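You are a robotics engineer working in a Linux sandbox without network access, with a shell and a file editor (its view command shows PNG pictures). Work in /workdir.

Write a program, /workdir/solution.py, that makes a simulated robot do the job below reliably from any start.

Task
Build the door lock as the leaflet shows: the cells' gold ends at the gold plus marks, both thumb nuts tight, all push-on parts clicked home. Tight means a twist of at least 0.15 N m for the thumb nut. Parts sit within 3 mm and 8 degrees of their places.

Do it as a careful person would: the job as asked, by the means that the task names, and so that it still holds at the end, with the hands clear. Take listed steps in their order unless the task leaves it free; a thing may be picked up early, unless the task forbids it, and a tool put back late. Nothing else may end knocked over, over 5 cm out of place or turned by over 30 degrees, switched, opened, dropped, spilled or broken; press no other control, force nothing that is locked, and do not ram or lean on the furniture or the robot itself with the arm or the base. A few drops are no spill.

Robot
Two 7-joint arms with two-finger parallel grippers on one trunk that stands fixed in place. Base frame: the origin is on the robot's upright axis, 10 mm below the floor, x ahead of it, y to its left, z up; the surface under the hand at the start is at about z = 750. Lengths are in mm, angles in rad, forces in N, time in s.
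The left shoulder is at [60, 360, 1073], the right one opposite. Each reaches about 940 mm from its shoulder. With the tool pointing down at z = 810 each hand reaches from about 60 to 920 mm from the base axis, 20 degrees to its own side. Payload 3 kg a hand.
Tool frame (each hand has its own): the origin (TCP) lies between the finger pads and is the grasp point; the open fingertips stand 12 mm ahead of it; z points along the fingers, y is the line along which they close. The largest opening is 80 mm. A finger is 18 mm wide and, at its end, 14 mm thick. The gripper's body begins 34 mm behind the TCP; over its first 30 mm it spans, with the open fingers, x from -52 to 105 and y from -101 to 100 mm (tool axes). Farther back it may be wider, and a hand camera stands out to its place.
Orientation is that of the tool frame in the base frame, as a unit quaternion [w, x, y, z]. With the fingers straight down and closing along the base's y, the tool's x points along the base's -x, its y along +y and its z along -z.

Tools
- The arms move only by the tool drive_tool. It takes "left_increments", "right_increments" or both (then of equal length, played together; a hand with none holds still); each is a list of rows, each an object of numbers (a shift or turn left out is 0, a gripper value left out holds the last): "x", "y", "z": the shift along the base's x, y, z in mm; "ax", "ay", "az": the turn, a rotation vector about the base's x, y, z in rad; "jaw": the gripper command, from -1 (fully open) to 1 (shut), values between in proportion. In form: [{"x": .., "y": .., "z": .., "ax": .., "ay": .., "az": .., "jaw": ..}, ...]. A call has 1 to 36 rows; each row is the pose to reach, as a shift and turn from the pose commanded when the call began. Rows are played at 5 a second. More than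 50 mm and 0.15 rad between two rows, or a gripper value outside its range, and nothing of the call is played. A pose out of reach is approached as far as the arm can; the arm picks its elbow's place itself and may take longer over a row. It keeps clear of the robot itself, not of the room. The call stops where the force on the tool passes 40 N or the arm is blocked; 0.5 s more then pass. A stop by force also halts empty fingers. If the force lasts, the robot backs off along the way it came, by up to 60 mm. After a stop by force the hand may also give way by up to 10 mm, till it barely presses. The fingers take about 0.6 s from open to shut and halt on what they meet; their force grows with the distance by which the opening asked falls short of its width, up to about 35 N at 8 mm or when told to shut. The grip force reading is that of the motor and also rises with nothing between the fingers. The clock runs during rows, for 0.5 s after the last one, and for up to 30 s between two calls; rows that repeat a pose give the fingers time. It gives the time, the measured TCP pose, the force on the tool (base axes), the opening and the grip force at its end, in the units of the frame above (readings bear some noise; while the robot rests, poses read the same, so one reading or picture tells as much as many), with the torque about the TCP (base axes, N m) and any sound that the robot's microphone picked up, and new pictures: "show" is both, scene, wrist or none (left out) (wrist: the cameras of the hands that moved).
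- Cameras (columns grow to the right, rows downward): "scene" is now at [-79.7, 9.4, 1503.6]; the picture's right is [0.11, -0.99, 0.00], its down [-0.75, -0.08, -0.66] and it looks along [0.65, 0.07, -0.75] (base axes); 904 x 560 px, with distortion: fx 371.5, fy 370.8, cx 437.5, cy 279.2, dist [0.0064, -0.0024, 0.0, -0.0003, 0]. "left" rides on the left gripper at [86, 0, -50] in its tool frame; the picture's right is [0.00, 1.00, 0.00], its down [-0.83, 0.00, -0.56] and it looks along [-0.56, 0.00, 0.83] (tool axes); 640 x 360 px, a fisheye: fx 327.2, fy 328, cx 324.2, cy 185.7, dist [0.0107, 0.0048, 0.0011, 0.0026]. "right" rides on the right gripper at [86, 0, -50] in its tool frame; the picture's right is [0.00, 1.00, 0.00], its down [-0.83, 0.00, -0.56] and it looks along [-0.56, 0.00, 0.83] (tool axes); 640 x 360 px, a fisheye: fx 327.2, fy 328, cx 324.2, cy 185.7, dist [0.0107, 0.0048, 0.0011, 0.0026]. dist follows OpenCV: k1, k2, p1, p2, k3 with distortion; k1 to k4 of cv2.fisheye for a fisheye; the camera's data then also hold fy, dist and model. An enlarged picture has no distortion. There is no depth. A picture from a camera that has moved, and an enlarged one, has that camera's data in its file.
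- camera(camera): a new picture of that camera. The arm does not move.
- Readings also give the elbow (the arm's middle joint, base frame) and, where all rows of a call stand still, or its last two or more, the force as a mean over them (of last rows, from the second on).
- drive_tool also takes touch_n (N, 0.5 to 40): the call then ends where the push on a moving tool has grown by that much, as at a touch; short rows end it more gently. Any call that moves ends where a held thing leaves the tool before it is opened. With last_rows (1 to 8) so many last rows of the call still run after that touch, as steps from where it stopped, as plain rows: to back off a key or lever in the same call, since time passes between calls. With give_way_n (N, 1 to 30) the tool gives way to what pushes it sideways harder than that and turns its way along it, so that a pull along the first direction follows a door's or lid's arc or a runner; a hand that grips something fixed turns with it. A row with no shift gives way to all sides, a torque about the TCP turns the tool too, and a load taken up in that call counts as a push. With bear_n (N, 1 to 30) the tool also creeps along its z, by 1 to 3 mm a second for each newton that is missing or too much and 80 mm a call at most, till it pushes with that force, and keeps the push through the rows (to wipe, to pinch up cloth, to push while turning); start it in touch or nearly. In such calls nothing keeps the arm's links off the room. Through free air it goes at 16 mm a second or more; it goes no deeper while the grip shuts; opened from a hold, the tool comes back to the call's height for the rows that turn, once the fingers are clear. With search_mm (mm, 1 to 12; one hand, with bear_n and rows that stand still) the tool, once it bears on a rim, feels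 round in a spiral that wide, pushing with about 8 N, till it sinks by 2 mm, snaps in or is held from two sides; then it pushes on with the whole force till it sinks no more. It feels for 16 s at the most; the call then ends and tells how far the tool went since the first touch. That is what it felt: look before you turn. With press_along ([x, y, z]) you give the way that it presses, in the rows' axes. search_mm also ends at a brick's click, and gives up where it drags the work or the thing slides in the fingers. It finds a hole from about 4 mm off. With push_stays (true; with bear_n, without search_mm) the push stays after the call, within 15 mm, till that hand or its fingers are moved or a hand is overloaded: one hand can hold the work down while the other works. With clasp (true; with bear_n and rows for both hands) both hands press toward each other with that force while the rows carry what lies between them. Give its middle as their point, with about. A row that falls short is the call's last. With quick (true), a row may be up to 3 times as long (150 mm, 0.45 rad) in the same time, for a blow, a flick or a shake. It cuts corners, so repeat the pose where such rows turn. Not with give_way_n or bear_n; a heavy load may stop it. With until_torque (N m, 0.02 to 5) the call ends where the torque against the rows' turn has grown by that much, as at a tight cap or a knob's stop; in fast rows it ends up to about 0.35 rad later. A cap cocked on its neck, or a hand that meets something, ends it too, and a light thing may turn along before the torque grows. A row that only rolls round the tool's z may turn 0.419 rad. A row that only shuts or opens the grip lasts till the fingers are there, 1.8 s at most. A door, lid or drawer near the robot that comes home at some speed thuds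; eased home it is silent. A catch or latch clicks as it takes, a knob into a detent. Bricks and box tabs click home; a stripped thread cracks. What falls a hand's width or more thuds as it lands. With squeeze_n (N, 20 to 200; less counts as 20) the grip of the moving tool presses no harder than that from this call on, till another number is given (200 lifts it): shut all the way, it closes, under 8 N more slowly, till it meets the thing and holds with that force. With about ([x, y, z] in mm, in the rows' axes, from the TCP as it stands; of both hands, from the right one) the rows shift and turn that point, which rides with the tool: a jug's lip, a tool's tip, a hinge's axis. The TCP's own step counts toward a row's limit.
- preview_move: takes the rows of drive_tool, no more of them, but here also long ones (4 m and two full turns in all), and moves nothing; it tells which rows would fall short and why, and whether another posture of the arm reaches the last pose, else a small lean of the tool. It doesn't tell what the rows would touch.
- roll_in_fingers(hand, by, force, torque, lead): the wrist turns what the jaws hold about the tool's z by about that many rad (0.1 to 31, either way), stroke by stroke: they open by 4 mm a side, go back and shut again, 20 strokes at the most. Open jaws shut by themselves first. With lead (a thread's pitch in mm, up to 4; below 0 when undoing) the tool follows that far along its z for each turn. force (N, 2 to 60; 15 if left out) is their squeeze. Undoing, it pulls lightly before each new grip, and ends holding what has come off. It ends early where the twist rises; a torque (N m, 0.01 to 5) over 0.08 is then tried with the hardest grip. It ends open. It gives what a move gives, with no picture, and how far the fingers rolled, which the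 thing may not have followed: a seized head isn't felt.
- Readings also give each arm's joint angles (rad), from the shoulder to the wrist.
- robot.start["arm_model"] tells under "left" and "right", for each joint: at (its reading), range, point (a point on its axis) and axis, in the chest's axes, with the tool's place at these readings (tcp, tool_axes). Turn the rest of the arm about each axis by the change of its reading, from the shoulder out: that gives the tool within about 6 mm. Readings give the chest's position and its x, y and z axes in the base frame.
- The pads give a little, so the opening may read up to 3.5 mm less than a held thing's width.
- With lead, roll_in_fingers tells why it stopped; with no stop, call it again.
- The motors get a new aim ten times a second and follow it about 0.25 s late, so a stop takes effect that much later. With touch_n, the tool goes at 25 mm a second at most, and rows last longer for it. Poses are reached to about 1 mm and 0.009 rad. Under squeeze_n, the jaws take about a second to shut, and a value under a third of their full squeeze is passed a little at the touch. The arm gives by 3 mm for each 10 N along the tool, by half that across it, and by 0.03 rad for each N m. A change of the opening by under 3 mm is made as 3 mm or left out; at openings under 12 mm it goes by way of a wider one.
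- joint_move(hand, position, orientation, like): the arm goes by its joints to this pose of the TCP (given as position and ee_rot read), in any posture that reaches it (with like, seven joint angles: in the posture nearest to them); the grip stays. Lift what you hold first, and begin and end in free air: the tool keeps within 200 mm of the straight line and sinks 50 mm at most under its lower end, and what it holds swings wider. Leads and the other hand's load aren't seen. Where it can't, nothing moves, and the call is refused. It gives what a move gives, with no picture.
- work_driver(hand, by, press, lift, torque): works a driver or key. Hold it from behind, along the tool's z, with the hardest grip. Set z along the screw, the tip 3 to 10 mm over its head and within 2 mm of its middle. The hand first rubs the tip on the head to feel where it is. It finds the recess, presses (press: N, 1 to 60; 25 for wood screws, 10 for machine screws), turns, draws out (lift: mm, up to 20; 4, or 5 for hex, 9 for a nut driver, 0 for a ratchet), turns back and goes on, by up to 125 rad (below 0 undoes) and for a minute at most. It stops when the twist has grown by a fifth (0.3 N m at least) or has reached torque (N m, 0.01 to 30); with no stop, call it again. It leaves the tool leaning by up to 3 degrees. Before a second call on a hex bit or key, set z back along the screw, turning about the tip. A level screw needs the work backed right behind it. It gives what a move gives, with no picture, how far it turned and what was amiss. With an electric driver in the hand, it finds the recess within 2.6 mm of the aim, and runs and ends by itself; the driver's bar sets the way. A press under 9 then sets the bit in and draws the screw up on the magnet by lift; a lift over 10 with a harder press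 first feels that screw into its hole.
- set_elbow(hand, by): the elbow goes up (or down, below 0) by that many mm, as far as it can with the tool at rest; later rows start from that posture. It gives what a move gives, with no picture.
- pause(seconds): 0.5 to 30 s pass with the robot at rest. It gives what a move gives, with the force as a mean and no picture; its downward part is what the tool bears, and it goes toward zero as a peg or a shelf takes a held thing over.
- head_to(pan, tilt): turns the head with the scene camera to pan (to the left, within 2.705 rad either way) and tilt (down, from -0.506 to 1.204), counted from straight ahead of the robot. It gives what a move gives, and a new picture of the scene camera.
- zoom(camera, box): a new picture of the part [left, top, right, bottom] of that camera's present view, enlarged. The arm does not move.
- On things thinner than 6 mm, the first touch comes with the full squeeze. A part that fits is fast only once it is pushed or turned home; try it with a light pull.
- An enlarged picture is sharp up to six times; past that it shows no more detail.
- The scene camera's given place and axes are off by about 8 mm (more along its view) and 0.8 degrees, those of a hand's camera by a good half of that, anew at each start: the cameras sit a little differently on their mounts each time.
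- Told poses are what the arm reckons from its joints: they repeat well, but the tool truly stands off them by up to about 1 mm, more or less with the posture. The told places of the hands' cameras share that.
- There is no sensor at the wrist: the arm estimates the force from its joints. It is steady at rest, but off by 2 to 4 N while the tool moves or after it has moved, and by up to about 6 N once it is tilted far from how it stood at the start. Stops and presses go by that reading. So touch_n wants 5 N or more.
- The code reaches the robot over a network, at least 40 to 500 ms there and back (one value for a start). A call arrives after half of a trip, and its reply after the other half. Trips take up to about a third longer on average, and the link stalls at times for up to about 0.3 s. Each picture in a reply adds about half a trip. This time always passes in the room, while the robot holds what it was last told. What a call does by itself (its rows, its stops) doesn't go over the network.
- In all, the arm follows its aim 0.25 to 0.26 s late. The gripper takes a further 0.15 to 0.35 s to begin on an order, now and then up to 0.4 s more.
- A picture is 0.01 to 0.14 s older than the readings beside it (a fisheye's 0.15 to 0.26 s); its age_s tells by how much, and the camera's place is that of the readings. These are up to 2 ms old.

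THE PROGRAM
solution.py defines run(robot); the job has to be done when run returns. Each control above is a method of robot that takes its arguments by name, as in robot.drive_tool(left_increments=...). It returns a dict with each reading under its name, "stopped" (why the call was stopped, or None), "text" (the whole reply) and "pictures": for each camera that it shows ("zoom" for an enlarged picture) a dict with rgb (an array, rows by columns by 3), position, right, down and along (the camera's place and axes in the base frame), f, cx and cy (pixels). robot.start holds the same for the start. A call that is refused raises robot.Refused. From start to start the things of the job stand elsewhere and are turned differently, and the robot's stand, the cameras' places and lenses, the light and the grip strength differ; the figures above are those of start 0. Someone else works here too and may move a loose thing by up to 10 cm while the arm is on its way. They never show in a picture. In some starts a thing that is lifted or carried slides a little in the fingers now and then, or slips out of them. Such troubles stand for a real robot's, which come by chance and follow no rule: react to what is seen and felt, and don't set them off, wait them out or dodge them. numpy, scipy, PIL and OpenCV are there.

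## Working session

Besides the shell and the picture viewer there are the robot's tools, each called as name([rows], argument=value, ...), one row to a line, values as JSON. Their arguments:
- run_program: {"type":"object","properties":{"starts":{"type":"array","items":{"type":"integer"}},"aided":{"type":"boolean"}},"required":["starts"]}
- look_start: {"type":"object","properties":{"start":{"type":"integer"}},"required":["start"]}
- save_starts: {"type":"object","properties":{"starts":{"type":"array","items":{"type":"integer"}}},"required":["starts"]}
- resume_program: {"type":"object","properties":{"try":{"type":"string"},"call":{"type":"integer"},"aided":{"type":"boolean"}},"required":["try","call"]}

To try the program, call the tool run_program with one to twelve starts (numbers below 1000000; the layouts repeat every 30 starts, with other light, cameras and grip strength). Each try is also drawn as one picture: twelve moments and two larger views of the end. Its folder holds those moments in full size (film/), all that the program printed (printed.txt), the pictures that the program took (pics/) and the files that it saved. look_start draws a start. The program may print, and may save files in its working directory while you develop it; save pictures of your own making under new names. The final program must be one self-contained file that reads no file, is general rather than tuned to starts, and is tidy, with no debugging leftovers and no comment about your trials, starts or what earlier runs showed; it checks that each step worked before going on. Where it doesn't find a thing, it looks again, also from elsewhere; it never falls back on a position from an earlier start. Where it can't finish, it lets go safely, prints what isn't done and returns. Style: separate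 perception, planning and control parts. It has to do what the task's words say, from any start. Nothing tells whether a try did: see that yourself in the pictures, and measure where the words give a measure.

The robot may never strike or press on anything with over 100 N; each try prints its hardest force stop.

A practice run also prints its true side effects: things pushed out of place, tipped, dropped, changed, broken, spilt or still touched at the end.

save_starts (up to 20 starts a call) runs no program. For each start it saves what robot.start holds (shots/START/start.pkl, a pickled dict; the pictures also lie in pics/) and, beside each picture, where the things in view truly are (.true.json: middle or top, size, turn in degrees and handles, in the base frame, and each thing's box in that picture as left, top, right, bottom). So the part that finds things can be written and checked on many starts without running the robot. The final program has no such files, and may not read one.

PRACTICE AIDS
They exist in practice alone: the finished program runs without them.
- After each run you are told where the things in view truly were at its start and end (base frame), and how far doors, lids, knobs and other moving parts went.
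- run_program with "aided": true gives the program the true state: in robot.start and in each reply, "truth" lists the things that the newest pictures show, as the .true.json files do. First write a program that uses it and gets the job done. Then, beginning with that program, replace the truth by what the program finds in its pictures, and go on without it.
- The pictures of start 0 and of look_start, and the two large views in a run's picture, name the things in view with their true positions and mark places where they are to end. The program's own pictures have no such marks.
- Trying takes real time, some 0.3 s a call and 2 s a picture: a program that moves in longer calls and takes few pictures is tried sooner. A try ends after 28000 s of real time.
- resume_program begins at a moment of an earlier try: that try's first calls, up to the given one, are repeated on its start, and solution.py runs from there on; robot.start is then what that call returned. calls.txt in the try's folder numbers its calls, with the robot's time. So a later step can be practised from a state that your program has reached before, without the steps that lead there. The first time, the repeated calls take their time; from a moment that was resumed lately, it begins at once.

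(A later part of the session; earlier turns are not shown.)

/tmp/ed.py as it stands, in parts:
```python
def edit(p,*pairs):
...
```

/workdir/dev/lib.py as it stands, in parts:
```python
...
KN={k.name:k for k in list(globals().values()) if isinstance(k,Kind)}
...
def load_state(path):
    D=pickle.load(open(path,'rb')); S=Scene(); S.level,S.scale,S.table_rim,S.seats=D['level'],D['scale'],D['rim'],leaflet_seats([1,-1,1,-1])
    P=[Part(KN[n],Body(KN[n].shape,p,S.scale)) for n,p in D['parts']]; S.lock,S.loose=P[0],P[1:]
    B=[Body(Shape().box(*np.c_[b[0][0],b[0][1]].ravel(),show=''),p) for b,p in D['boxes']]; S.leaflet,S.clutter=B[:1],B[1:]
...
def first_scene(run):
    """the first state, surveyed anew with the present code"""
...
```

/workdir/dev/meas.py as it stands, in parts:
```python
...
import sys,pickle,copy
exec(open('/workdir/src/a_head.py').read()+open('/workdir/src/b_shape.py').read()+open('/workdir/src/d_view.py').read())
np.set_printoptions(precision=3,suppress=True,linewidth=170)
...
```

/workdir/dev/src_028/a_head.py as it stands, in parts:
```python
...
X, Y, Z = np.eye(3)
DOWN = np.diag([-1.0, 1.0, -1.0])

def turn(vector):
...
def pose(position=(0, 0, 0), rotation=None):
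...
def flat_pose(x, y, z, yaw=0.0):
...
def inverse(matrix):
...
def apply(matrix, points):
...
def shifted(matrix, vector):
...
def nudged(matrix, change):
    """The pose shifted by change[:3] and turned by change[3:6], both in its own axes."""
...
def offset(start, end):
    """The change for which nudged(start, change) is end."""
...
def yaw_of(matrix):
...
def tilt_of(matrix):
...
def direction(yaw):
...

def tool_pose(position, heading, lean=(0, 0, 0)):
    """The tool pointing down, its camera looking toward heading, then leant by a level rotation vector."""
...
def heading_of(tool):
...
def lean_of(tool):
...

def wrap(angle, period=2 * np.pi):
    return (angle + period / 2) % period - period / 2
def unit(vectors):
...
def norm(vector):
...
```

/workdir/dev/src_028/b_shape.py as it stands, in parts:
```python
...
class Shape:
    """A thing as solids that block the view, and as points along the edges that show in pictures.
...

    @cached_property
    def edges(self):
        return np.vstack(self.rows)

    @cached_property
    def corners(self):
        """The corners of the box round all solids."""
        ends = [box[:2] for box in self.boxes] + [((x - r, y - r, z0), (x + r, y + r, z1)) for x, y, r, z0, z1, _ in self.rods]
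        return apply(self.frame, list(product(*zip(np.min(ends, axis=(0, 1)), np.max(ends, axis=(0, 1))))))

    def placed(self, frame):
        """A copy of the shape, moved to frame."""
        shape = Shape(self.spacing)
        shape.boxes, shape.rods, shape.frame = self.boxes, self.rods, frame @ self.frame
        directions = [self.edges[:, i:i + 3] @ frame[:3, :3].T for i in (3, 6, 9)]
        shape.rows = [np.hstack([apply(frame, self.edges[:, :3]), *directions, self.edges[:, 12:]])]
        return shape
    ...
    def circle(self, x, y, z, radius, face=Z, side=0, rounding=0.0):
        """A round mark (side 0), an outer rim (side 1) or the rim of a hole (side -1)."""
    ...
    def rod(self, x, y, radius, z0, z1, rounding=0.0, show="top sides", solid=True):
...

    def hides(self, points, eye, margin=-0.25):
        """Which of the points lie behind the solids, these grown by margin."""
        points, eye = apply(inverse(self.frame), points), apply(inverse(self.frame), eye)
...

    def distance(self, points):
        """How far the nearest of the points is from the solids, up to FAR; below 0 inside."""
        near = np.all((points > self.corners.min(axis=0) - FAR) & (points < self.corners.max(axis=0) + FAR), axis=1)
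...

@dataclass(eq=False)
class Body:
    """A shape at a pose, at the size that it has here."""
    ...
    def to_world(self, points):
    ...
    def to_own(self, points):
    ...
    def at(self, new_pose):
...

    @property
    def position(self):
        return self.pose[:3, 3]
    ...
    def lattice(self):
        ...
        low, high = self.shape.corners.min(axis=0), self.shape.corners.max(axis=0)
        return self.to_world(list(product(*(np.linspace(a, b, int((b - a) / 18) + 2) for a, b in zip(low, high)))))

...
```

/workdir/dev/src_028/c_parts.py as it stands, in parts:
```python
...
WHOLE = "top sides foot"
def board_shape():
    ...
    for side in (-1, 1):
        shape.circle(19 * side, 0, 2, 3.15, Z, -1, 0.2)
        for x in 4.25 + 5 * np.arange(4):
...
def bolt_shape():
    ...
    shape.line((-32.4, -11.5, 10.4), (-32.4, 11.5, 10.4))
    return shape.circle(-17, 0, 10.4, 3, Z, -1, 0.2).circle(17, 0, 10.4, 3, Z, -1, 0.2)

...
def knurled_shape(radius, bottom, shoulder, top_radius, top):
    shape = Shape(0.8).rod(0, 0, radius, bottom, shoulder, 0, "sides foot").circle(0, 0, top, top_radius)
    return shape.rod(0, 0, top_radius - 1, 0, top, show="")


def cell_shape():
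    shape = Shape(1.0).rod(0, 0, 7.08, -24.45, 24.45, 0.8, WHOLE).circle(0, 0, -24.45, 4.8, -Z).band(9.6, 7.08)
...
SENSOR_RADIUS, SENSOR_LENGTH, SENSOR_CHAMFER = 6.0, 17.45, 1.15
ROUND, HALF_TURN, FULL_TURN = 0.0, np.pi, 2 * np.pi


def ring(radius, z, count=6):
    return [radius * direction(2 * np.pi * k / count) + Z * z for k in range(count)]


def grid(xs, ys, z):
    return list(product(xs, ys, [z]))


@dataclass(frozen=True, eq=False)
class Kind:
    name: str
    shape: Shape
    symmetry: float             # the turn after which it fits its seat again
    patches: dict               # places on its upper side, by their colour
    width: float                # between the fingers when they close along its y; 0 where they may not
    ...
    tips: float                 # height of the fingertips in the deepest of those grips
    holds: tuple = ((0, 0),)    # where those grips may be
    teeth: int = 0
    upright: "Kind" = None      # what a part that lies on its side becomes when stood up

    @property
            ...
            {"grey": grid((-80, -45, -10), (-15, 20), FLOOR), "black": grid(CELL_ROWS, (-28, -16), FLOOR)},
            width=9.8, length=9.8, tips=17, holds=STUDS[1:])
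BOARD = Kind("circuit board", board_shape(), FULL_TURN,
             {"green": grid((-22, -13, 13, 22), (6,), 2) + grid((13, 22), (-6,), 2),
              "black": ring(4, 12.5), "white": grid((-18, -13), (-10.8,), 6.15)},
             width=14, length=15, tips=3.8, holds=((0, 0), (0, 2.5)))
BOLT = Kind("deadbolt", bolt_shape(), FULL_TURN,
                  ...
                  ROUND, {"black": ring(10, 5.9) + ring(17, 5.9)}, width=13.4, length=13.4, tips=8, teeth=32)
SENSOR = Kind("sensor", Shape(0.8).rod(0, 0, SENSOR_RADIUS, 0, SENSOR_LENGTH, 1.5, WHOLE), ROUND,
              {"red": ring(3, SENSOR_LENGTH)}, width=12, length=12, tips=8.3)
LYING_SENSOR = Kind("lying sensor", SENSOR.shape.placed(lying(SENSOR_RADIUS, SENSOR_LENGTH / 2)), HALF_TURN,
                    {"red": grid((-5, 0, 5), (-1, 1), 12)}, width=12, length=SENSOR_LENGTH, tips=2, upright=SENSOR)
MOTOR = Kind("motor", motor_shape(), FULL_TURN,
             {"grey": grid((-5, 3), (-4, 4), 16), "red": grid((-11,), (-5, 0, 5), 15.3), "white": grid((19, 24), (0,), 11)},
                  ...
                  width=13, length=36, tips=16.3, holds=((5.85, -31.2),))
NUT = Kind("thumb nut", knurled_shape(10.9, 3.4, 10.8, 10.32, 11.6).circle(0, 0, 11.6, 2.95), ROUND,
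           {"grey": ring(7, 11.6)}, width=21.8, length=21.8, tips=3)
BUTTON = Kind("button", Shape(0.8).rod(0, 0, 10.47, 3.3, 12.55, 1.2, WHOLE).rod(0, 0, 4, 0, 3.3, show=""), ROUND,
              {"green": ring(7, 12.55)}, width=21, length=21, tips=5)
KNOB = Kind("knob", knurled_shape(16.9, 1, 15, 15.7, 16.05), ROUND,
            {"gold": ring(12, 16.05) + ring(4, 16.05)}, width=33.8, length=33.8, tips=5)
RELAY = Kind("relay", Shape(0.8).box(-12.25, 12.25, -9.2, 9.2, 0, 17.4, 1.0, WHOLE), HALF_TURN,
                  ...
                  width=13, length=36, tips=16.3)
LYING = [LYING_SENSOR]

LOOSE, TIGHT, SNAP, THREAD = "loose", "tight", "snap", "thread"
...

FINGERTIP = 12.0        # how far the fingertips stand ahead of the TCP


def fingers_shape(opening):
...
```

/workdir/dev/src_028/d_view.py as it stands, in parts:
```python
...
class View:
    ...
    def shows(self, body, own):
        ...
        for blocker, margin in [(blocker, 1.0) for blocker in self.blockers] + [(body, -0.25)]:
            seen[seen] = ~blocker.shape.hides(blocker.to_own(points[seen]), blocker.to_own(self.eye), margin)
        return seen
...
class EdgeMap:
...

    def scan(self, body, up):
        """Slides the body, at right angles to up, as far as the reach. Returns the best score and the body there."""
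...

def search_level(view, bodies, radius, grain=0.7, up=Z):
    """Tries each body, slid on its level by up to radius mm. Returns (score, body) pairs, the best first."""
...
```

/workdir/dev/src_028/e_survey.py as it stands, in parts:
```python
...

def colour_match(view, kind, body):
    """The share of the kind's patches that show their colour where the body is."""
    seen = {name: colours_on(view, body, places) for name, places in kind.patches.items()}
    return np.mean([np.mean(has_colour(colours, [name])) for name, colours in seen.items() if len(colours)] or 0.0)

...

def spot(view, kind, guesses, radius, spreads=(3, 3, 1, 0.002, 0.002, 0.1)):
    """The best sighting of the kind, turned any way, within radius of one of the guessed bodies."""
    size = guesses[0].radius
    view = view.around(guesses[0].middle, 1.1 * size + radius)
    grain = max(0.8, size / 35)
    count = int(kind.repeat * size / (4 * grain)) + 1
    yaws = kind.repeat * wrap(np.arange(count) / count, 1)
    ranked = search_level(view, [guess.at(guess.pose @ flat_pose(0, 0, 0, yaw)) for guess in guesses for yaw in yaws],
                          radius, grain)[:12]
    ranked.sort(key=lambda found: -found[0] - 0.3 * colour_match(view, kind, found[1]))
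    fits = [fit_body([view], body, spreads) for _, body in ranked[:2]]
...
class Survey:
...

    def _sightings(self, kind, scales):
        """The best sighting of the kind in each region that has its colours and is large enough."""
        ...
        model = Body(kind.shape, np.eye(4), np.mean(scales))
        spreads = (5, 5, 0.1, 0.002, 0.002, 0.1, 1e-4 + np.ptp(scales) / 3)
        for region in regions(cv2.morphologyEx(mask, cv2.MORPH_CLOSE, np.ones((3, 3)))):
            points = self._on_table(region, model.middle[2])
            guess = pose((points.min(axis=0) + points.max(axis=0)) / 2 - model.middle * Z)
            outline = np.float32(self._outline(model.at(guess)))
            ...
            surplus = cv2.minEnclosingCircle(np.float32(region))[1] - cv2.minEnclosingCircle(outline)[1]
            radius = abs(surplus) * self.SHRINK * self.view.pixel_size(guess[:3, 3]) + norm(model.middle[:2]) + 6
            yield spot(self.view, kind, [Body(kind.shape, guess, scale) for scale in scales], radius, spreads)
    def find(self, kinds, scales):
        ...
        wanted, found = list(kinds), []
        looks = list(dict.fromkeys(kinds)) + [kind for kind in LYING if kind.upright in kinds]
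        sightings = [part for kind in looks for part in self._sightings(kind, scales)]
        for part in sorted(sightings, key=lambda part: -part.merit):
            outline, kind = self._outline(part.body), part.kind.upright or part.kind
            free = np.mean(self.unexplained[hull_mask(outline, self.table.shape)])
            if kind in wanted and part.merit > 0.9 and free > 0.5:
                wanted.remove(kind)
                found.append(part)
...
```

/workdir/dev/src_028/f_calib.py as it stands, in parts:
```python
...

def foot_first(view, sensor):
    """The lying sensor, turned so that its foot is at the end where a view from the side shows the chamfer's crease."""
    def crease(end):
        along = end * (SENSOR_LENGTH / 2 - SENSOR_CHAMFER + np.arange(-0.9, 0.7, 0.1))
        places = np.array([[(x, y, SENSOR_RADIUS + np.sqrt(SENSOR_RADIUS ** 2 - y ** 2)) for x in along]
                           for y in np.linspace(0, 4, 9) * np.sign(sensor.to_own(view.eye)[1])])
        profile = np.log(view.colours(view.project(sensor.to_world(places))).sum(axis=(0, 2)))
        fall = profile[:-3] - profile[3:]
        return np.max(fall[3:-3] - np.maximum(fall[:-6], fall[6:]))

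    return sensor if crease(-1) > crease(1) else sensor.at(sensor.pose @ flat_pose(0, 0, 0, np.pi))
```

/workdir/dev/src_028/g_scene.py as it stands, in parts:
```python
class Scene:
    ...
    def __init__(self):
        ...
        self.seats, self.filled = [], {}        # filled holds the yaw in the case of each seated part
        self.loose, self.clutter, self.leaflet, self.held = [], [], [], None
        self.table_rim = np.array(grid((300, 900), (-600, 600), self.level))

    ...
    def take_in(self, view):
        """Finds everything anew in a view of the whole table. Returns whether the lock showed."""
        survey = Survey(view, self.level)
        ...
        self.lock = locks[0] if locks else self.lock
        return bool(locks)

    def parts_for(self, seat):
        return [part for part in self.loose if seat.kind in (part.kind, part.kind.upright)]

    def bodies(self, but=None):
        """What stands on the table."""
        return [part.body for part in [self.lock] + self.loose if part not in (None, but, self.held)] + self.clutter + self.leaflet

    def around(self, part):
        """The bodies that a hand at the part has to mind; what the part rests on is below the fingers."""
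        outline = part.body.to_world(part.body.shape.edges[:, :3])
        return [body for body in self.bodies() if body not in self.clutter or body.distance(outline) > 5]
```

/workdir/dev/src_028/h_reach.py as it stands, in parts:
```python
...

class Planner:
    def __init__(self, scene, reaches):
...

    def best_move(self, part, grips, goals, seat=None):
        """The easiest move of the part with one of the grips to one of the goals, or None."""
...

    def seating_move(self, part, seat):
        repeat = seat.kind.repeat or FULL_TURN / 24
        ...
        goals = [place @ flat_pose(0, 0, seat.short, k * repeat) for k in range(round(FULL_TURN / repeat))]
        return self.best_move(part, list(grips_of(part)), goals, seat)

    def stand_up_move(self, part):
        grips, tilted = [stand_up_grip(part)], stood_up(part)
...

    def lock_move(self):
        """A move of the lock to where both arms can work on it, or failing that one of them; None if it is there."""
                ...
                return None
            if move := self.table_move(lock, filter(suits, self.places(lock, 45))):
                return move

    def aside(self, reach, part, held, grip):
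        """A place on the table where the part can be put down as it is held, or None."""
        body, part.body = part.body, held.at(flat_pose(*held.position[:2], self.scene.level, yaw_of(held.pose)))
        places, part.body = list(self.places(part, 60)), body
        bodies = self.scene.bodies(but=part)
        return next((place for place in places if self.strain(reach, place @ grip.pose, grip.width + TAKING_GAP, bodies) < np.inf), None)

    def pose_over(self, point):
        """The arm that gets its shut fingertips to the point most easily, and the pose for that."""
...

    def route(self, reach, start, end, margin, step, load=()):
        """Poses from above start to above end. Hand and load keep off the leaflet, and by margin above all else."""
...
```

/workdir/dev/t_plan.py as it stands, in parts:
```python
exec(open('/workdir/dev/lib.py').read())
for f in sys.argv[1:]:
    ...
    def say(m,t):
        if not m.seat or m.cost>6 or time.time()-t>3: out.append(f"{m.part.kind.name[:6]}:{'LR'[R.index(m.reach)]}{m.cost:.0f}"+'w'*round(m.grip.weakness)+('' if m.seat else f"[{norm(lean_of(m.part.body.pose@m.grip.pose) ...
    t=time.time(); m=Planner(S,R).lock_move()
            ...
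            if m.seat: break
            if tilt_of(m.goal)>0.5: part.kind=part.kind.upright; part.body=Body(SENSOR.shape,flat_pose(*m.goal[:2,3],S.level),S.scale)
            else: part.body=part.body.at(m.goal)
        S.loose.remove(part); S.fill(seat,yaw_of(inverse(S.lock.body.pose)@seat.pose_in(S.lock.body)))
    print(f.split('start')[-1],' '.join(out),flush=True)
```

```bash
cd /workdir && cat > /tmp/e.py <<'E'
exec(open('/workdir/dev/ed.py').read())
edit('src/a_head.py','''def tool_pose(''','''def ring(radius, z, count=6):
    return [radius * direction(FULL_TURN * k / count) + Z * z for k in range(count)]


def grid(xs, ys, z):
    return list(product(xs, ys, [z]))


def steps(first, last, most):
    """Even steps from first to last, none longer than most."""
    return np.linspace(first, last, int(abs(last - first) / most) + 2)


def tool_pose(''','DOWN = np.diag','HALF_TURN, FULL_TURN = np.pi, 2 * np.pi\nDOWN = np.diag','period=2 * np.pi','period=FULL_TURN')
s=open('/workdir/src/a_head.py').read().replace('def steps(','def stations(').replace('Even steps from first to last, none longer than most','Evenly spaced values from first to last, no farther apart than most'); open('/workdir/src/a_head.py','w').write(s)
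edit('src/b_shape.py','''    def placed(self, frame):''','''    @cached_property
    def skin(self):
        """Points all over the surface."""
        points, step = [], 1.6 * self.spacing
        for low, high, rounding in self.boxes:
            lattice = np.array(list(product(*(stations(a, b, step) for a, b in zip(low, high)))))
            shell = lattice[np.any((lattice == low) | (lattice == high), axis=1)]
            core = np.clip(shell, low + rounding, high - rounding)
            points.append(core + rounding * unit(shell - core))
        for x, y, radius, z0, z1, rounding in self.rods:
            ends = product(stations(1, radius - rounding, step), (z0, z1))
            side = product([radius], stations(z0 + rounding, z1 - rounding, step))
            points += [np.add(ring(r, z, 36), (x, y, 0)) for r, z in (*ends, *side)]
        return np.vstack([apply(self.frame, np.vstack(points)), self.edges[self.edges[:, 12] == 0, :3]])

    def placed(self, frame):''',
'''    def hides(self, points, eye, margin=-0.25):
        return np.any([member''','''    @cached_property
    def skin(self):
        return np.vstack([member.skin for member in self.members])

    def hides(self, points, eye, margin):
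        return np.any([member''',
'''    def hides(self, points, eye, margin=-0.25):
        """Which''','''    def hides(self, points, eye, margin):
        """Which''',
'''    @property
    def position(self):''','''    def turned(self, rotation):
        """The body after that rotation about its middle."""
        return self.at(pose(self.middle, rotation) @ shifted(self.pose, -self.middle))

    def flipped(self, angle=HALF_TURN):
        return self.turned(turn(self.pose[:3, 0] * angle))

    def levelled(self):
        return self.turned(turn(Z * yaw_of(self.pose)) @ self.pose[:3, :3].T)

    def resting_on(self, level):
        return self.at(shifted(self.pose, Z * (level - self.bottom)))

    @property
    def is_upright(self):
        return tilt_of(self.pose) < 0.1

    @property
    def skin(self):
        return self.to_world(self.shape.skin)

    @property
    def bottom(self):
        return self.skin[:, 2].min()

    @property
    def position(self):''',
'np.linspace(a, b, int((b - a) / 18) + 2)','stations(a, b, 18)',
'''    def distance(self, points):
        return self.shape.distance(self''','''    def hides(self, points, eye, margin=1.0):
        return self.shape.hides(self.to_own(points), self.to_own(eye), margin)

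    def distance(self, points):
        return self.shape.distance(self''')
edit('src/c_parts.py',('ROUND, HALF_TURN, FULL_TURN =','@dataclass(frozen=True, eq=False)\nclass Kind'),'ROUND = 0.0\n\n\n',
'''    upright: "Kind" = None      # what a part that lies on its side becomes when stood up
''','''    postures: tuple = (0,)      # the tilts at which it usually rests on the table
''',
('SENSOR = Kind(','MOTOR = Kind'),'''SENSOR = Kind("sensor", Shape(0.8).rod(0, 0, SENSOR_RADIUS, 0, SENSOR_LENGTH, 1.5, WHOLE), ROUND,
              {"red": ring(3, SENSOR_LENGTH) + ring(5.4, 5) + ring(5.4, 12)},
              width=12, length=12, tips=8.3, postures=(0, np.pi / 2))
''','LYING = [LYING_SENSOR]\n','',
'width=9.8, length=9.8, tips=17','width=9.8, length=9.8, tips=7',
'''        shape.circle(19 * side, 0, 2, 3.15, Z, -1, 0.2)''','''        shape.circle(19 * side, 0, 2, 3.15, Z, -1, 0.2).circle(19 * side, 0, 0, 3.15, -Z)''',
'''    return shape.circle(-17, 0, 10.4, 3, Z, -1, 0.2).circle(17, 0, 10.4, 3, Z, -1, 0.2)''','''    for x in (-17, 17):
        shape.circle(x, 0, 10.4, 3, Z, -1, 0.2).circle(x, 0, 0, 3, -Z)
    return shape''',
'return shape.rod(0, 0, top_radius - 1, 0, top, show="")','return shape.rod(0, 0, top_radius - 1, bottom, top, show="")',
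'knurled_shape(10.9, 3.4, 10.8, 10.32, 11.6).circle(0, 0, 11.6, 2.95), ROUND,\n           {','nut_shape(), ROUND, {',
'knurled_shape(16.9, 1, 15, 15.7, 16.05), ROUND,\n            {','knob_shape(), ROUND, {',
'def cell_shape():','''def nut_shape():
    shape = knurled_shape(10.9, 3.4, 10.8, 10.32, 11.6).circle(0, 0, 11.6, 2.95)
    return shape.rod(0, 0, 7.2, 0, 3.4, 0, "sides foot").circle(0, 0, 0, 3.7, -Z)


def knob_shape():
    return knurled_shape(16.9, 1, 15, 15.7, 16.05).circle(0, 0, 0, 15.7, -Z).circle(0, 0, 0, 5.5, -Z)


def cell_shape():''',
'.rod(0, 0, 4, 0, 3.3, show="")','.rod(0, 0, 4, 0, 3.3, 0.3, "sides foot")')
edit('src/d_view.py','''~blocker.shape.hides(blocker.to_own(points[seen]), blocker.to_own(self.eye), margin)''','''~blocker.hides(points[seen], self.eye, margin)''',
('    def scan(self, body, up):','def search_level'),'''    def _cells(self, body, most):
        """The layer, column and row of each of the body's edge points in sight."""
        _, _, pixels, normals = self.view.edges_of(body, most)
        layers = np.round(np.arctan2(normals[:, 1], normals[:, 0]) / np.pi * self.DIRECTIONS) % self.DIRECTIONS
        return np.c_[layers, np.round((pixels + 0.5) / self.shrink - 0.5)].astype(int)

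    def discount(self, body):
        """Lets the edges that this body accounts for count for little."""
        layer, u, v = (self._cells(body, 9000) + (0, self.reach, self.reach)).T
        for turned, right, down in product((-1, 0, 1), repeat=3):
            cells = (layer + turned) % self.DIRECTIONS, v + down, u + right
            self.layers[cells] = np.minimum(self.layers[cells], 0.15)

    def scores(self, body):
        """How well the body's edges are borne out at each shift within the reach."""
        cells, side = self._cells(body, 160), 2 * self.reach + 1
        total = np.zeros((side, side), np.float32)
        for layer, u, v in cells:
            total += self.layers[layer, v:v + side, u:u + side]
        return total / max(len(cells), 20)

    def scan(self, body, up):
        """Slides the body, at right angles to up, as far as the reach. Returns the best score and the body there."""
        own, scores = self.view.edges_of(body)[1], self.scores(body)
        v, u = np.unravel_index(scores.argmax(), scores.shape)
        middle = body.to_world(own.mean(axis=0)) if len(own) else body.middle
        pixel = self.view.project(middle) + (np.array([u, v]) - self.reach) * self.shrink
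        return scores[v, u], body.at(shifted(body.pose, self.view.on_level(pixel, middle @ up, up) - middle))


''')
edit('src/e_survey.py',('def spot(','    ranked.sort('),'''def spot(view, kind, guesses, radius, spreads=(3, 3, 1, 0.002, 0.002, 0.1)):
    """The best sighting of the kind, turned about the upright, within radius of one of the guessed bodies."""
    size, period = guesses[0].radius, kind.repeat if guesses[0].is_upright else HALF_TURN
    view = view.around(guesses[0].middle, 1.1 * size + radius)
    grain = max(0.8, size / 35)
    count = int(period * size / (4 * grain)) + 1
    yaws = period * wrap(np.arange(count) / count, 1)
    ranked = search_level(view, [guess.turned(turn(Z * yaw)) for guess in guesses for yaw in yaws], radius, grain)[:12]
''',
('    def _sightings(','        spreads = (5, 5'),'''    def _sightings(self, kind, tilt, scales):
        """The best sighting of the kind, so tilted, in each region that has its colours and is large enough."""
        mask = np.zeros(self.table.shape, np.uint8)
        mask[self.unexplained] = has_colour(self.rgb[self.unexplained], kind.patches)
        model = Body(kind.shape, pose(rotation=turn(Y * tilt)), np.mean(scales)).resting_on(0)
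''',
'guess = pose((points.min(axis=0) + points.max(axis=0)) / 2 - model.middle * Z)','guess = shifted(model.pose, (points.min(axis=0) + points.max(axis=0)) / 2 - model.middle)',
' + norm(model.middle[:2]) + 6',' + 8',
('        looks = list(dict','        for part in sorted(sightings'),'''        sightings = [part for kind in dict.fromkeys(kinds) for tilt in kind.postures for part in self._sightings(kind, tilt, scales)]
''',
'            outline, kind = self._outline(part.body), part.kind.upright or part.kind\n','            outline = self._outline(part.body)\n',
'if kind in wanted and part.merit','if part.kind in wanted and part.merit','wanted.remove(kind)','wanted.remove(part.kind)')
edit('src/f_calib.py',('def foot_first(',''),'''def foot_first(view, sensor):
    """The lying sensor, turned so that its foot is at the end where a view from the side shows the chamfer's crease."""
    axis = sensor.pose[:3, 2]
    side = unit(np.cross(Z, axis)) * np.sign(np.cross(Z, axis) @ (view.eye - sensor.middle))
    flank = SENSOR_RADIUS * np.array([Z * np.cos(angle) + side * np.sin(angle) for angle in np.linspace(0, 0.73, 9)])

    def crease(end):
        along = end * (SENSOR_LENGTH / 2 - SENSOR_CHAMFER + np.arange(-0.9, 0.7, 0.1))
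        places = sensor.middle + sensor.scale * (flank[:, None] + np.outer(along, axis))
        profile = np.log(view.colours(view.project(places)).sum(axis=(0, 2)))
        fall = profile[:-3] - profile[3:]
        return np.max(fall[3:-3] - np.maximum(fall[:-6], fall[6:]))

    return sensor if crease(-1) > crease(1) else sensor.flipped()
''')
open('/workdir/src/f_search.py','w').write('''

def orientations(kind, step):
    """Rotations, about step apart, that cover all the ways in which a part of the kind can lie."""
    def round_about(angle, length):
        return stations(0, length + 1e-6, step)[:-1] * angle / (length + 1e-6)

    pitches, spins = stations(0, np.pi / 2, step), (0, HALF_TURN)
    if kind is not CELL:
        pitches, spins = np.r_[pitches, np.pi / 2 + pitches[1:]], round_about(kind.repeat, 0.6 if kind.teeth else kind.repeat)
    return [Rotation.from_euler("ZYZ", (yaw, pitch, spin)).as_matrix()
            for pitch in pitches for yaw in round_about(FULL_TURN, FULL_TURN * np.sin(pitch)) for spin in spins]


class Hunt:
    """The search, in views from several sides, for a part that may lie any way up among the known bodies."""
    RADIUS, HEIGHT = 45, 48

    def __init__(self, views, lost, known, level):
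        self.views, self.kind, self.last, self.known, self.level = views, lost.kind, lost.body, known, level
        self.grain = max(1.0, lost.body.radius / 16)

    def _scan(self, middle, radius, heights, grain, step):
        """Tries the part in every orientation at every place near middle. Returns the best of each, the best first."""
        span = stations(-radius, radius, 0.8 * grain)
        places = np.array(list(product(middle[0] + span, middle[1] + span, stations(*heights, 1.2 * grain))))
        lookups, tint, found = [], 0, []
        for view in self.views:
            shifts, pixel_size = view.project(places) - view.project(middle), view.pixel_size(middle)
            edge_map = EdgeMap(view, grain / pixel_size, np.abs(shifts).max())
            for body in self.known:
                edge_map.discount(body)
            lookups.append((edge_map, *(np.round(shifts / edge_map.shrink).astype(int) + edge_map.reach).T))
            coloured = np.float32(has_colour(view.smooth / view.camera.white, self.kind.patches))
            u, v = np.clip(view.project(places), 0, view.size - 1).astype(int).T
            tint += cv2.GaussianBlur(coloured, (0, 0), 0.25 * self.last.radius / pixel_size)[v, u]
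        for rotation in orientations(self.kind, step):
            body = self.last.at(pose(rotation=rotation))
            body = body.at(shifted(body.pose, middle - body.middle))
            scores = 0.2 * tint + sum(edge_map.scores(body)[v, u] for edge_map, u, v in lookups)
            scores[places[:, 2] - middle[2] + body.bottom < self.level - 2 * grain] = 0
            found.append((scores.max(), body.at(shifted(body.pose, places[scores.argmax()] - middle))))
        return [body for _, body in sorted(found, key=lambda pair: -pair[0])]

    @staticmethod
    def _distinct(bodies, count, apart):
        kept = []
        for body in bodies:
            if len(kept) < count and all(apart(body, other) for other in kept):
                kept.append(body)
        return kept

    def _examine(self, guess):
        """Fits the guess. Returns how much speaks for it, and the part."""
        views = [view.behind(*self.known) for view in self.views]
        body, _ = fit_body(views, guess, (self.grain,) * 3 + (0.12,) * 3, pose(guess.middle))
        body, share = fit_body(views, body, (0.5,) * 3 + (0.03,) * 3, pose(body.middle))
        inside = body.middle + 0.7 * (body.skin[::9] - body.middle)
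        tinted = np.mean([has_colour(view.colours(view.project(inside)) / view.camera.white, self.kind.patches) for view in views])
        colour = (tinted + np.mean([colour_match(view, self.kind, body, unseen=tinted) for view in views])) / 2
        in_sight = np.mean([len(view.edges_of(body)[0]) for view in views]) / len(body.shape.edges)
        overlap = -min(body.bottom - self.level, -1.5, *(other.distance(body.skin[::3]) for other in self.known)) - 1.5
        unturned = body.pose[:3, 2] @ self.last.pose[:3, 2]
        evidence = 2 * in_sight * (share - 0.5) + 0.5 * colour - 0.1 * overlap + 0.02 * unturned
        return evidence, Part(self.kind, body, share - 0.1 * overlap, colour)

    def near(self, point):
        """The part, if it lies near the point, or None."""
        rough = self._scan(point, self.RADIUS, (self.level, self.level + self.HEIGHT), 2 * self.grain, 0.53)
        tried, doubt = [], 5 * self.grain
        for place in self._distinct(rough, 3, lambda a, b: norm(a.middle - b.middle) > 1.5 * doubt):
            fine = self._scan(place.middle, doubt, place.middle[2] + np.array([-doubt, doubt]), self.grain, 0.32)
            tried += map(self._examine, self._distinct(fine, 3, lambda a, b: norm(offset(a.pose, b.pose)[3:]) > 0.7))
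        if self.kind is not CELL:
            best = max(tried, key=lambda pair: pair[0])[1].body
            tried += [self._examine(best.flipped(k * np.pi / 2)) for k in (1, 2, 3)]
        part = max(tried, key=lambda pair: pair[0])[1]
        return part if part.support > 0.55 and part.colour > 0.5 else None
''')
edit('src/e_survey.py','def colour_match(view, kind, body):','def colour_match(view, kind, body, unseen=0.0):','if len(colours)] or 0.0)','if len(colours)] or unseen)')
edit('src/g_scene.py','''        self.loose, self.clutter, self.leaflet, self.held = [], [], [], None
''','''        self.loose, self.clutter, self.leaflet = [], [], []
        self.held = None
        self.stray = None                       # a part that may have fallen, as it was last seen
''',
'"""Finds everything anew in a view of the whole table. Returns whether the lock showed."""','"""Finds everything anew in a view of the whole table."""',
('        return bool(locks)','    def bodies('),'''
    def parts_for(self, seat):
        """The parts that can fill the seat. A stray one has to be dealt with before all others."""
        parts = [part for part in self.loose if part.kind is seat.kind]
        return [self.stray] if self.stray else sorted(parts, key=lambda part: -part.merit)

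    def doubles(self):
        """The loose parts of which one may be the stray one: those of its kind, unless one of these is missing."""
        parts = [part for part in self.loose if part.kind is self.stray.kind]
        return parts if len(parts) == sum(seat.kind is self.stray.kind for seat in self.seats if seat not in self.filled) else []

    def hideouts(self):
        """The places to look for the stray part, the likeliest first."""
        last = self.stray.body.middle
        on_table = [part.body.middle for part in self.doubles()] or [body.middle for body in self.clutter]
        in_lock = self.lock.body.to_world(grid((-70, 0, 70), (-28, 28), 0))
        places = []
        for place in sorted([*on_table, *in_lock, last], key=lambda point: norm(point - last)):
            if all(norm((place - other)[:2]) > 25 for other in places):
                places.append(np.r_[place[:2], self.level + 15])
        return places

    def found(self, part):
        """Notes where the stray part is."""
        if self.doubles():
            self.loose.remove(min(self.doubles(), key=lambda double: norm(double.body.middle - part.body.middle)))
        if part.body.is_upright:
            part.body = part.body.levelled()
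        self.loose.append(part)
        self.stray = part

''',
'        outline = part.body.to_world(part.body.shape.edges[:, :3])\n','        outline = part.body.skin[::5]\n')
E
python /tmp/e.py && cat > /tmp/e.py <<'E'
exec(open('/workdir/dev/ed.py').read())
edit('src/h_reach.py',('@dataclass(eq=False)\nclass Grip:','class Planner:'),'''TAKING_GAPS, LEAVING_GAP = (14, 6), 6       # by how much the fingers are wider than the part
HOVER = 55                                  # the height from which a hand looks at what it is to take
LEANS = (0, 0.25, -0.25, 0.45, -0.44, 0.7, 0.94)


@dataclass(eq=False)
class Grip:
    pose: np.ndarray        # of the tool, in the part's frame
    width: float            # 0 where the shut fingertips only bear on the part
    weakness: float = 0.0
    gap: float = 0.0

    @property
    def opening(self):
        return self.width + self.gap

    def variants(self):
        return [replace(self, weakness=self.weakness + 1.9 * k, gap=gap) for k, gap in enumerate(TAKING_GAPS)]


def grips_of(part, leans=(0.0,)):
    """The usual ways to take an upright part, the hand leaning by these angles about the line along which it closes."""
    kind, scale, grips = part.kind, part.body.scale, []
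    count = 24 if kind.width == kind.length else 4
    for hold, k, lean, rise in product(kind.holds, range(count), leans, (0, 1.8, 3.6, 9)[:3 + kind.name.count("case")]):
        width = (kind.length if k % 2 else kind.width) * scale
        height = (kind.tips + rise) * scale + 5 * np.cos(lean) + PAD_HALF_WIDTH * abs(np.sin(lean))
        pivot = tool_pose((*np.multiply(hold, scale), height), FULL_TURN * k / count)
        if width:
            grips += Grip(nudged(pivot, np.r_[0, 0, 0, Y * lean]) @ pose(Z * (5 - FINGERTIP)), width, 0.9 * rise).variants()
    return grips


def closing_lines(body):
    """The nearly level directions along which two opposite faces of the body can be pressed."""
    axes = (body.pose @ body.shape.frame)[:3, :3].T
    if not body.shape.boxes:
        level = unit(np.cross(axes[2], Z + 1e-3 * X))
        axes = [axes[2], *(turn(axes[2] * angle) @ level for angle in np.arange(12) * HALF_TURN / 12)]
    return [way * axis for axis in axes for way in (1, -1) if abs(axis[2]) < 0.6]


def pinch(skin, x, z):
    """How pads at x and z close on these points, all in the tool's axes: their middle, width and hold. None if they slip."""
    between = skin[(np.abs(skin[:, 0] - x) < PAD_HALF_WIDTH) & (skin[:, 2] < z + FINGERTIP)] - (x, 0, z)
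    if len(between) < 8:
        return None
    low, high = between[:, 1].min(), between[:, 1].max()
    first, second = (between[np.abs(between[:, 1] - side) < 0.2].mean(axis=0) for side in (low, high))
    across, _, along = (first + second) / 2
    hold = min(PAD_HALF_WIDTH - abs(across), FINGERTIP - along, along + 5)
    if 6 < high - low < 60 and hold > 1.2 and norm((first - second)[::2]) < 2.5:
        return (low + high) / 2, high - low, hold - 0.05 * abs(x + across)


def pinches(body, level):
    """The ways to take a body, however it lies, that keep the hand off the table."""
    grips, points = [], body.skin - body.middle
    for line, lean in product(closing_lines(body), LEANS):
        down = unit(line * line[2] - Z)
        rotation = np.c_[np.cross(line, down), line, down] @ turn(Y * lean)
        skin, hand = points @ rotation, np.min(hand_points(20) @ rotation[2])
        for x in stations(skin[:, 0].min(), skin[:, 0].max(), max(2.0, body.radius / 12)):
            column = skin[np.abs(skin[:, 0] - x) < PAD_HALF_WIDTH]
            for z in column[:, 2].min() - FINGERTIP + np.arange(3, 22, 1.5):
                if (body.middle + rotation @ (x, 0, z))[2] + hand > level + 0.8 and (closed := pinch(column, x, z)):
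                    y, width, hold = closed
                    tool = pose(body.middle + rotation @ (x, y, z), rotation)
                    grips += Grip(inverse(body.pose) @ tool, width, 10 / max(hold, 0.5) + 4 * abs(line[2])).variants()
    return grips


def ways_to_right(body, grip):
    """How the body in this grip can be set on the table with the hand leaning otherwise, as (cost, rotation) pairs."""
    for lean in LEANS:
        tool = pose(rotation=DOWN @ turn(Y * lean))
        resting = body.at(tool @ inverse(grip.pose))
        tilt, tilt_before = tilt_of(resting.pose), tilt_of(body.pose)
        if tilt < max(0.25, tilt_before - 1.1):
            gap = np.min(hand_points(20) @ tool[2, :3]) - resting.bottom
            if gap > 0.3:
                yield 12 * tilt + 2 / (gap + 0.5), resting.pose[:3, :3] @ body.pose[:3, :3].T


def touches(body, way, heading):
    """The ways to bear on the body's top with the shut fingertips, so as to draw it along way."""
    skin = body.skin
    for ahead, lean, twist in product((0, 25, 45), (0, 0.25, 0.45, 0.7), (0, HALF_TURN, 1.2, -1.2, 2.3, -2.3)):
        point = body.middle + ahead * way
        near = np.linalg.norm((skin - point)[:, :2], axis=1)
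        if near.min() < 3:
            tool = tool_pose(point, heading + twist, lean * direction(heading - np.pi / 2)) @ pose(-Z * FINGERTIP)
            drop = apply(tool, hand_points(0))[:, 2].min() - skin[near < 12, 2].max()
            yield Grip(inverse(body.pose) @ shifted(tool, Z * (2 - drop)), 0.0, 4 * lean * abs(np.sin(twist)) - ahead / 50)


@dataclass
class Move:
    """One arm takes a part with one grip to a goal: its seat, or else a place on the table."""
    reach: Reach
    part: Part
    grip: Grip
    goal: np.ndarray
    cost: float
    seat: Seat = None


def cheapest(moves, among=None):
    return min(islice(filter(None, moves), among), key=lambda move: move.cost, default=None)


''',
('    def best_move(','    def seating_move('),'''    def takes(self, part, grips):
        """The easiest few of the arms and grips with which the part can be taken, as (cost, reach, grip)."""
        here, found = self.scene.around(part), []
        for reach in self.reaches:
            for _, alike in groupby(sorted(grips, key=lambda grip: grip.weakness), lambda grip: round(grip.weakness)):
                costs = [(grip.weakness + self.strain(reach, part.body.pose @ grip.pose, grip.opening, here), reach, grip)
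                         for grip in alike]
                found += sorted((take for take in costs if take[0] < np.inf), key=lambda take: take[0])[:8]
                if sum(take[1] is reach for take in found) >= 24:
                    break
        return found

    def best_move(self, part, takes, goals, seat=None):
        """The easiest move of the part by one of the takes to one of the goals, or None."""
        there, moves = self.scene.bodies(but=part), []
        for (taking, reach, grip), goal in product(takes, goals):
            leaving = self.strain(reach, goal @ grip.pose, min(grip.opening, grip.width + LEAVING_GAP), there)
            if leaving < np.inf:
                roll = reach.coordinates(goal @ grip.pose)[3] - reach.coordinates(part.body.pose @ grip.pose)[3]
                moves.append(Move(reach, part, grip, goal, taking + leaving + 0.1 * abs(roll), seat))
        return cheapest(moves)

    def places(self, part, body, room):
        """Poses for the part's body, tilted as it is, on the bare table. Near ones with that much room come first."""
        floorplan = Floorplan(self.scene.table_rim, self.scene.bodies(but=part))
        footing = np.r_[body.middle[:2], body.bottom]
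        points = np.array(grid(range(280, 760, 20), range(-600, 601, 20), self.scene.level))
        points = points[np.any([reach.spans(points, 40) for reach in self.reaches], axis=0)]
        yaws, footprint = wrap(np.arange(12) * FULL_TURN / 12), body.lattice() - footing
        rooms = np.array([floorplan.room_at(points[:, None] + footprint @ turn(Z * yaw).T).min(axis=1) for yaw in yaws])
        costs = np.linalg.norm(points - footing, axis=1) + body.radius * np.abs(yaws)[:, None]
        costs += 12 * np.maximum(room - rooms, 0)
        ranked = [(k, i) for k, i in zip(*np.unravel_index(costs.argsort(axis=None), costs.shape)) if rooms[k, i] > room / 3]
        return [flat_pose(*points[i], yaws[k]) @ shifted(body.pose, -footing) for k, i in ranked]

    def some_places(self, part, body, count):
        """A selection of the places that thins out toward the worse ones."""
        places = self.places(part, body, 60)
        return [places[i] for i in np.unique(np.linspace(0, 1, count, endpoint=False) ** 2.5 * len(places) // 1).astype(int)[:len(places)]]

''',
'return self.best_move(part, list(grips_of(part)), goals, seat)','return self.best_move(part, self.takes(part, grips_of(part)), goals, seat)',
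('    def stand_up_move(','    def lock_move('),'''    def righting_move(self, part):
        """A move that sets a tilted part on the table upright, or else about a quarter turn nearer to that."""
        def move_for(cost, rotation, grip):
            if takes := self.takes(part, [replace(grip, weakness=cost)]):
                places = self.some_places(part, part.body.turned(rotation), 600)
                return cheapest((self.best_move(part, takes, [place]) for place in places), among=30)

        ways = [(cost + grip.weakness, rotation, grip)
                for grip in pinches(part.body, self.scene.level) for cost, rotation in ways_to_right(part.body, grip)]
        return cheapest((move_for(*way) for way in sorted(ways, key=lambda way: way[0])), among=3)

    def ways_to_take(self, part):
        usual = self.takes(part, grips_of(part, LEANS[:-1])) if part.body.is_upright else []
        return usual if usual or part is self.scene.lock else self.takes(part, pinches(part.body, self.scene.level))

    def table_move(self, part, places):
        """A move of the part to the first of the places that it can be taken to, or None."""
        if takes := self.ways_to_take(part):
            return cheapest((self.best_move(part, takes, [place]) for place in islice(places, 200)), among=1)

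    def supposing(self, part, place, plan):
        """What plan gives for the part if it were at the place."""
        body, part.body = part.body, part.body.at(place)
        outcome, part.body = plan(part), body
        return outcome

    def dragging_move(self, part):
        """A move that draws a part which cannot be gripped to where it can."""
        body, others = part.body, [body for body in self.scene.around(part) if body is not part.body]
        heading = min(self.reaches, key=lambda reach: reach.distance(body.middle)).azimuth(body.middle)
        skin = body.skin[::5]
        for length, angle in product((70, 35, 15), (0, 0.6, -0.6, 1.2, -1.2, 2, -2, HALF_TURN)):
            way = -direction(heading + angle)
            swept = np.vstack([skin + way * part_way for part_way in stations(0, length, 4)])
            if all(other.distance(swept) > min(other.distance(skin) - 0.5, 4) for other in others):
                goal = shifted(body.pose, way * length)
                move = self.best_move(part, self.takes(part, list(touches(body, way, heading))), [goal])
                if move and self.supposing(part, goal, self.ways_to_take):
                    return move

    def next_move(self, part, seat):
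        """The move that takes the part to its seat, or else a step nearer to that."""
        def direct(part):
            return self.seating_move(part, seat) if part.body.is_upright else self.righting_move(part)

        def detour():
            takes = self.ways_to_take(part)
            places = self.some_places(part, part.body, 200 if part.body.is_upright else 30)
            moves = filter(None, (self.best_move(part, takes, [place]) for place in places))
            return next((move for move in moves if self.supposing(part, move.goal, direct)), None)

        return direct(part) or detour() or self.dragging_move(part)

''','self.places(lock, 45)','self.places(lock, lock.body, 45)',
('    def aside(','    def pose_over('),'''    def aside(self, reach, part, held, grip):
        """The tool's pose at a place on the table where the part can be put down as it is held, or None."""
        tools = (place @ grip.pose for place in self.some_places(part, held, 600))
        return next((tool for tool in tools if self.strain(reach, shifted(tool, Z * 3), grip.opening, self.scene.bodies()) < np.inf), None)

''',
'''    def route(''','''    def views_round(self, point, height):
        """An arm, and up to three poses from which its hand looks at the point from different sides."""
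        options = {}
        for reach in self.reaches:
            middle = reach.azimuth(point) + reach.middle_twist
            options[reach] = [self.viewpoint(reach, point, height, middle + side + np.array([0, -0.5, 0.5])) for side in (-1.9, 0, 1.9)]
        reach = min(options, key=lambda reach: sum(min(strain, 20) for strain, _ in options[reach]))
        return reach, [tool for strain, tool in options[reach] if strain < np.inf]

    def route(''')
edit('src/c_parts.py','FINGERTIP = 12.0        # how far the fingertips stand ahead of the TCP\n','FINGERTIP = 12.0        # how far the fingertips stand ahead of the TCP\nPAD_HALF_WIDTH = 8.8\n')
edit('dev/t_plan.py',("            if tilt_of(m.goal)>0.5","        S.loose.remove"),'''            b=part.body.at(m.goal); part.body=b.levelled().resting_on(S.level) if tilt_of(m.goal)<0.5 else b
''','''f"[{norm(lean_of(m.part.body.pose@m.grip.pose)):.2f}]")''','''f"[{norm(lean_of(m.part.body.pose@m.grip.pose)):.2f}{'' if m.grip.width else ' DRAG'}]")''',"+'w'*round(m.grip.weakness)","+f'w{m.grip.weakness:.0f}'")
E
python /tmp/e.py; export OMP_NUM_THREADS=1; python dev/t_plan.py runs/028_start{5,9,8} > /tmp/p1 2>&1 & python dev/t_plan.py runs/028_start{10,1,7} > /tmp/p2; wait; cat /tmp/p1 /tmp/p2
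```

```text
Traceback (most recent call last):
  File "/workdir/dev/t_plan.py", line 3, in <module>
    S,_=first_scene(f.split('/')[-1])
        ~~~~~~~~~~~^^^^^^^^^^^^^^^^^^
  File "<string>", line 50, in first_scene
  File "<string>", line 39, in load_state
KeyError: 'lying sensor'Traceback (most recent call last):
  File "/workdir/dev/t_plan.py", line 3, in <module>
    S,_=first_scene(f.split('/')[-1])
        ~~~~~~~~~~~^^^^^^^^^^^^^^^^^^
  File "<string>", line 50, in first_scene
  File "<string>", line 39, in load_state
KeyError: 'lying sensor'
```

```bash
cd /workdir && cat > /tmp/e.py <<'E'
exec(open('/workdir/dev/ed.py').read())
edit('src/h_reach.py','(0, 1.8, 3.6, 9)[:3 + kind.name.count("case")]','kind.rises')
edit('src/c_parts.py','''    holds: tuple = ((0, 0),) ''','''    rises: tuple = (0, 1.8, 3.6)    # by how much they may be higher
    holds: tuple = ((0, 0),) ''','tips=7, holds','tips=7, rises=(0, 3, 7, 10), holds')
edit('dev/lib.py',"for n,p in D['parts']]; S.lock","for n,p in D['parts'] if n in KN]; S.lock")
E
python /tmp/e.py; export OMP_NUM_THREADS=1; python dev/t_plan.py runs/028_start{5,9,8} > /tmp/p1 2>&1 & python dev/t_plan.py runs/028_start{10,1,7} > /tmp/p2; wait; cat /tmp/p1 /tmp/p2
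```

```text
5 case:L5w2[0.25] sensor:L14w8[0.44] motor:L3w0[0.25] button:R8w0[0.70] relay:R5w0[0.44]
9 circui:L6w3 deadbo:L5w0[0.44] white :L3w0[0.25] sensor:R15w8[0.44]
8 case:L4w2[0.00] yellow:L5w0[0.44] white :L3w0[0.25] sensor:L7w3[0.25] sensor:L15w9[0.25] cell:R6w3[0.25]
10 case:L6w2[0.44] sensor:R13w9[0.44] gear c:L3w-1[0.70 DRAG] gear c:L4w0[0.44] cell:R1w0[0.00] cell:R1w0[0.00] batter:R4w0[0.25]
1 case:R6w2[0.00] circui:L7w3 white :L3w0[0.25](3s) sensor:L5w3[0.00] sensor:L14w8[0.44] gear c:L5w0[0.44]
7 case:L4w2[0.00] circui:L6w3 sensor:L13w8[0.44]
```

```bash
cd /workdir && cat > /tmp/d.py <<'E'
exec(open('/workdir/dev/lib.py').read())
R=[Reach(1),Reach(-1)]
for s in (7,1,5):
    S,_=first_scene(f'028_start{s}'); P=Planner(S,R); m=P.lock_move()
    print('case',m.grip.pose[:3,3],round(heading_of(m.grip.pose),2),m.grip.gap,np.sort(P.clearances(m.part.body.pose@m.grip.pose,m.grip.opening,S.bodies()))[:2])
    part=next(p for p in S.loose if p.kind is SENSOR)
    for fl in (0,1):
        t=time.time(); m=Planner(S,R).righting_move(part)
        if m:
            T=part.body.pose@m.grip.pose; G=m.goal@m.grip.pose; sk=apply(inverse(T),part.body.skin)
            print(' sensor',round(time.time()-t,1),'hold',np.round(pinch(sk,0,0),1),'mid in tool',apply(inverse(T),part.body.middle).round(1),'tilt',round(tilt_of(m.goal),2),'leans',round(norm(lean_of(T)),2),round(norm(lean_of(G)),2),'gaps',[round(apply(x,hand_points(20))[:,2].min()-S.level,1) for x in (T,G)],m.goal[:3,3].round(),part.body.middle.round(),m.reach.coordinates(G)[3:])
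        else: print(' none',time.time()-t)
        part.body=part.body.flipped()
E
OMP_NUM_THREADS=1 python /tmp/d.py
```

```text
case [ 6.311  8.415 19.363] 3.14 6 [2.516 8.341]
 sensor 0.9 hold [ 0.  12.6  2.5] mid in tool [ 0.9  0.  10.4] tilt 0.19 leans 0.44 0.94 gaps [np.float64(1.5), np.float64(1.1)] [442. 380. 737.] [413. 259. 742.] [0.734 0.048 0.939 0.   ]
 sensor 0.9 hold [ 0.  12.6  2.7] mid in tool [-2.7  0.   9.5] tilt 0.38 leans 0.25 0.94 gaps [np.float64(1.0), np.float64(3.9)] [363. 198. 738.] [413. 259. 742.] [0.752 0.031 0.939 0.   ]
case [ 5.762  7.682 18.722] 0.0 6 [0.838 7.718]
 none 0.3139762878417969
 sensor 0.8 hold [-0.  11.5  2. ] mid in tool [-3.7  0.  10.3] tilt 0.38 leans 0.25 0.94 gaps [np.float64(1.0), np.float64(4.2)] [583. 280. 738.] [836. 279. 742.] [ 0.936 -0.141  0.929  0.   ]
case [ 4.505  8.315 21.08 ] 0.0 6 [2.294 8.255]
 sensor 0.9 hold [-0.  12.5  2.5] mid in tool [ 0.9  0.  10.3] tilt 0.19 leans 0.44 0.94 gaps [np.float64(1.4), np.float64(1.0)] [562. 400. 751.] [497. 406. 756.] [0.707 0.074 0.937 0.   ]
 sensor 0.9 hold [ 0.  12.5  2.5] mid in tool [ 0.9  0.  10.3] tilt 0.19 leans 0.44 0.94 gaps [np.float64(1.4), np.float64(1.0)] [562. 400. 751.] [497. 406. 756.] [0.707 0.074 0.937 0.   ]
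```

```bash
cd /workdir && sed -i 's/tilt_before - 1.1)/tilt_before - 1.35)/' src/h_reach.py && cat > dev/t_right.py <<'E'
exec(open('/workdir/dev/lib.py').read())
R=[Reach(1),Reach(-1)]
S,_=first_scene('028_start7'); S.loose=[]
cases=[(NUT,3.14),(NUT,1.57),(BUTTON,3.14),(BUTTON,1.57),(BUTTON,.45),(KNOB,3.14),(KNOB,1.57),(BUZZER,3.14),(BUZZER,1.57),(SENSOR,3.14),(RELAY,3.14),(RELAY,1.57),(MOTOR,3.14),(MOTOR,1.57),(BOARD,3.14),(BOARD,2.16),(BOLT,1.57),(BOLT,2.2),(BOLT,3.14),(YELLOW_GEAR,1.96),(YELLOW_GEAR,3.14),(WHITE_GEAR,2.18),(WHITE_GEAR,3.14),(BLACK_GEAR,2.1),(GEAR_COVER,.25),(CELL,.3)]
for k,a in cases[int(sys.argv[1])::2]:
    p=Part(k,Body(k.shape,pose((480,-330,0),turn(Z*.7)@turn(X*a)),0.95).resting_on(S.level)); S.loose=[p]; t=time.time()
    m=Planner(S,R).next_move(p,None)
    print(k.name,a,f'{time.time()-t:.0f}s',m and f'tilt {tilt_of(m.goal):.2f} w {m.grip.width:.0f} hold {(pinch(apply(inverse(m.grip.pose),p.body.at(np.eye(4)).skin),0,0) or [0])[-1]:.1f}',end=' | ')
E
export OMP_NUM_THREADS=1; python dev/t_right.py 0 > /tmp/p1 2>&1 & python dev/t_right.py 1; wait; cat /tmp/p1
```

```text
thumb nut 1.57 2s tilt 0.19 w 21 hold 3.6 | button 1.57 1s tilt 0.19 w 20 hold 2.9 | knob 3.14 5s tilt 1.76 w 32 hold 6.6 | buzzer 3.14 4s tilt 1.76 w 19 hold 3.9 | sensor 3.14 4s tilt 1.76 w 11 hold 3.8 | relay 1.57 2s tilt 0.19 w 23 hold 4.6 | motor 1.57 1s tilt 0.19 w 38 hold 4.3 | circuit board 2.16 1s tilt 0.78 w 47 hold 6.9 | deadbolt 2.2 4s None | yellow gear 1.96 1s tilt 0.58 w 22 hold 3.7 | white gear 2.18 2s tilt 0.80 w 30 hold 5.7 | black gear 2.1 2s tilt 0.72 w 13 hold 4.4 | cell 0.3 1s tilt 0.05 w 46 hold 4.2 | thumb nut 3.14 2s tilt 1.76 w 21 hold 2.9 | button 3.14 2s tilt 1.76 w 20 hold 2.5 | button 0.45 1s tilt 0.00 w 20 hold 4.4 | knob 1.57 2s tilt 0.19 w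 32 hold 4.4 | buzzer 1.57 1s tilt 0.19 w 19 hold 3.8 | relay 3.14 1s tilt 1.76 w 17 hold 5.9 | motor 3.14 1s tilt 1.76 w 19 hold 4.8 | circuit board 3.14 2s tilt 1.76 w 27 hold 6.8 | deadbolt 1.57 2s tilt 0.19 w 14 hold 2.5 | deadbolt 3.14 2s tilt 1.76 w 22 hold 8.4 | yellow gear 3.14 6s tilt 1.76 w 22 hold 5.8 | white gear 3.14 7s tilt 1.76 w 30 hold 7.8 | gear cover 0.25 1s tilt 0.00 w 12 hold 4.1 | 
```

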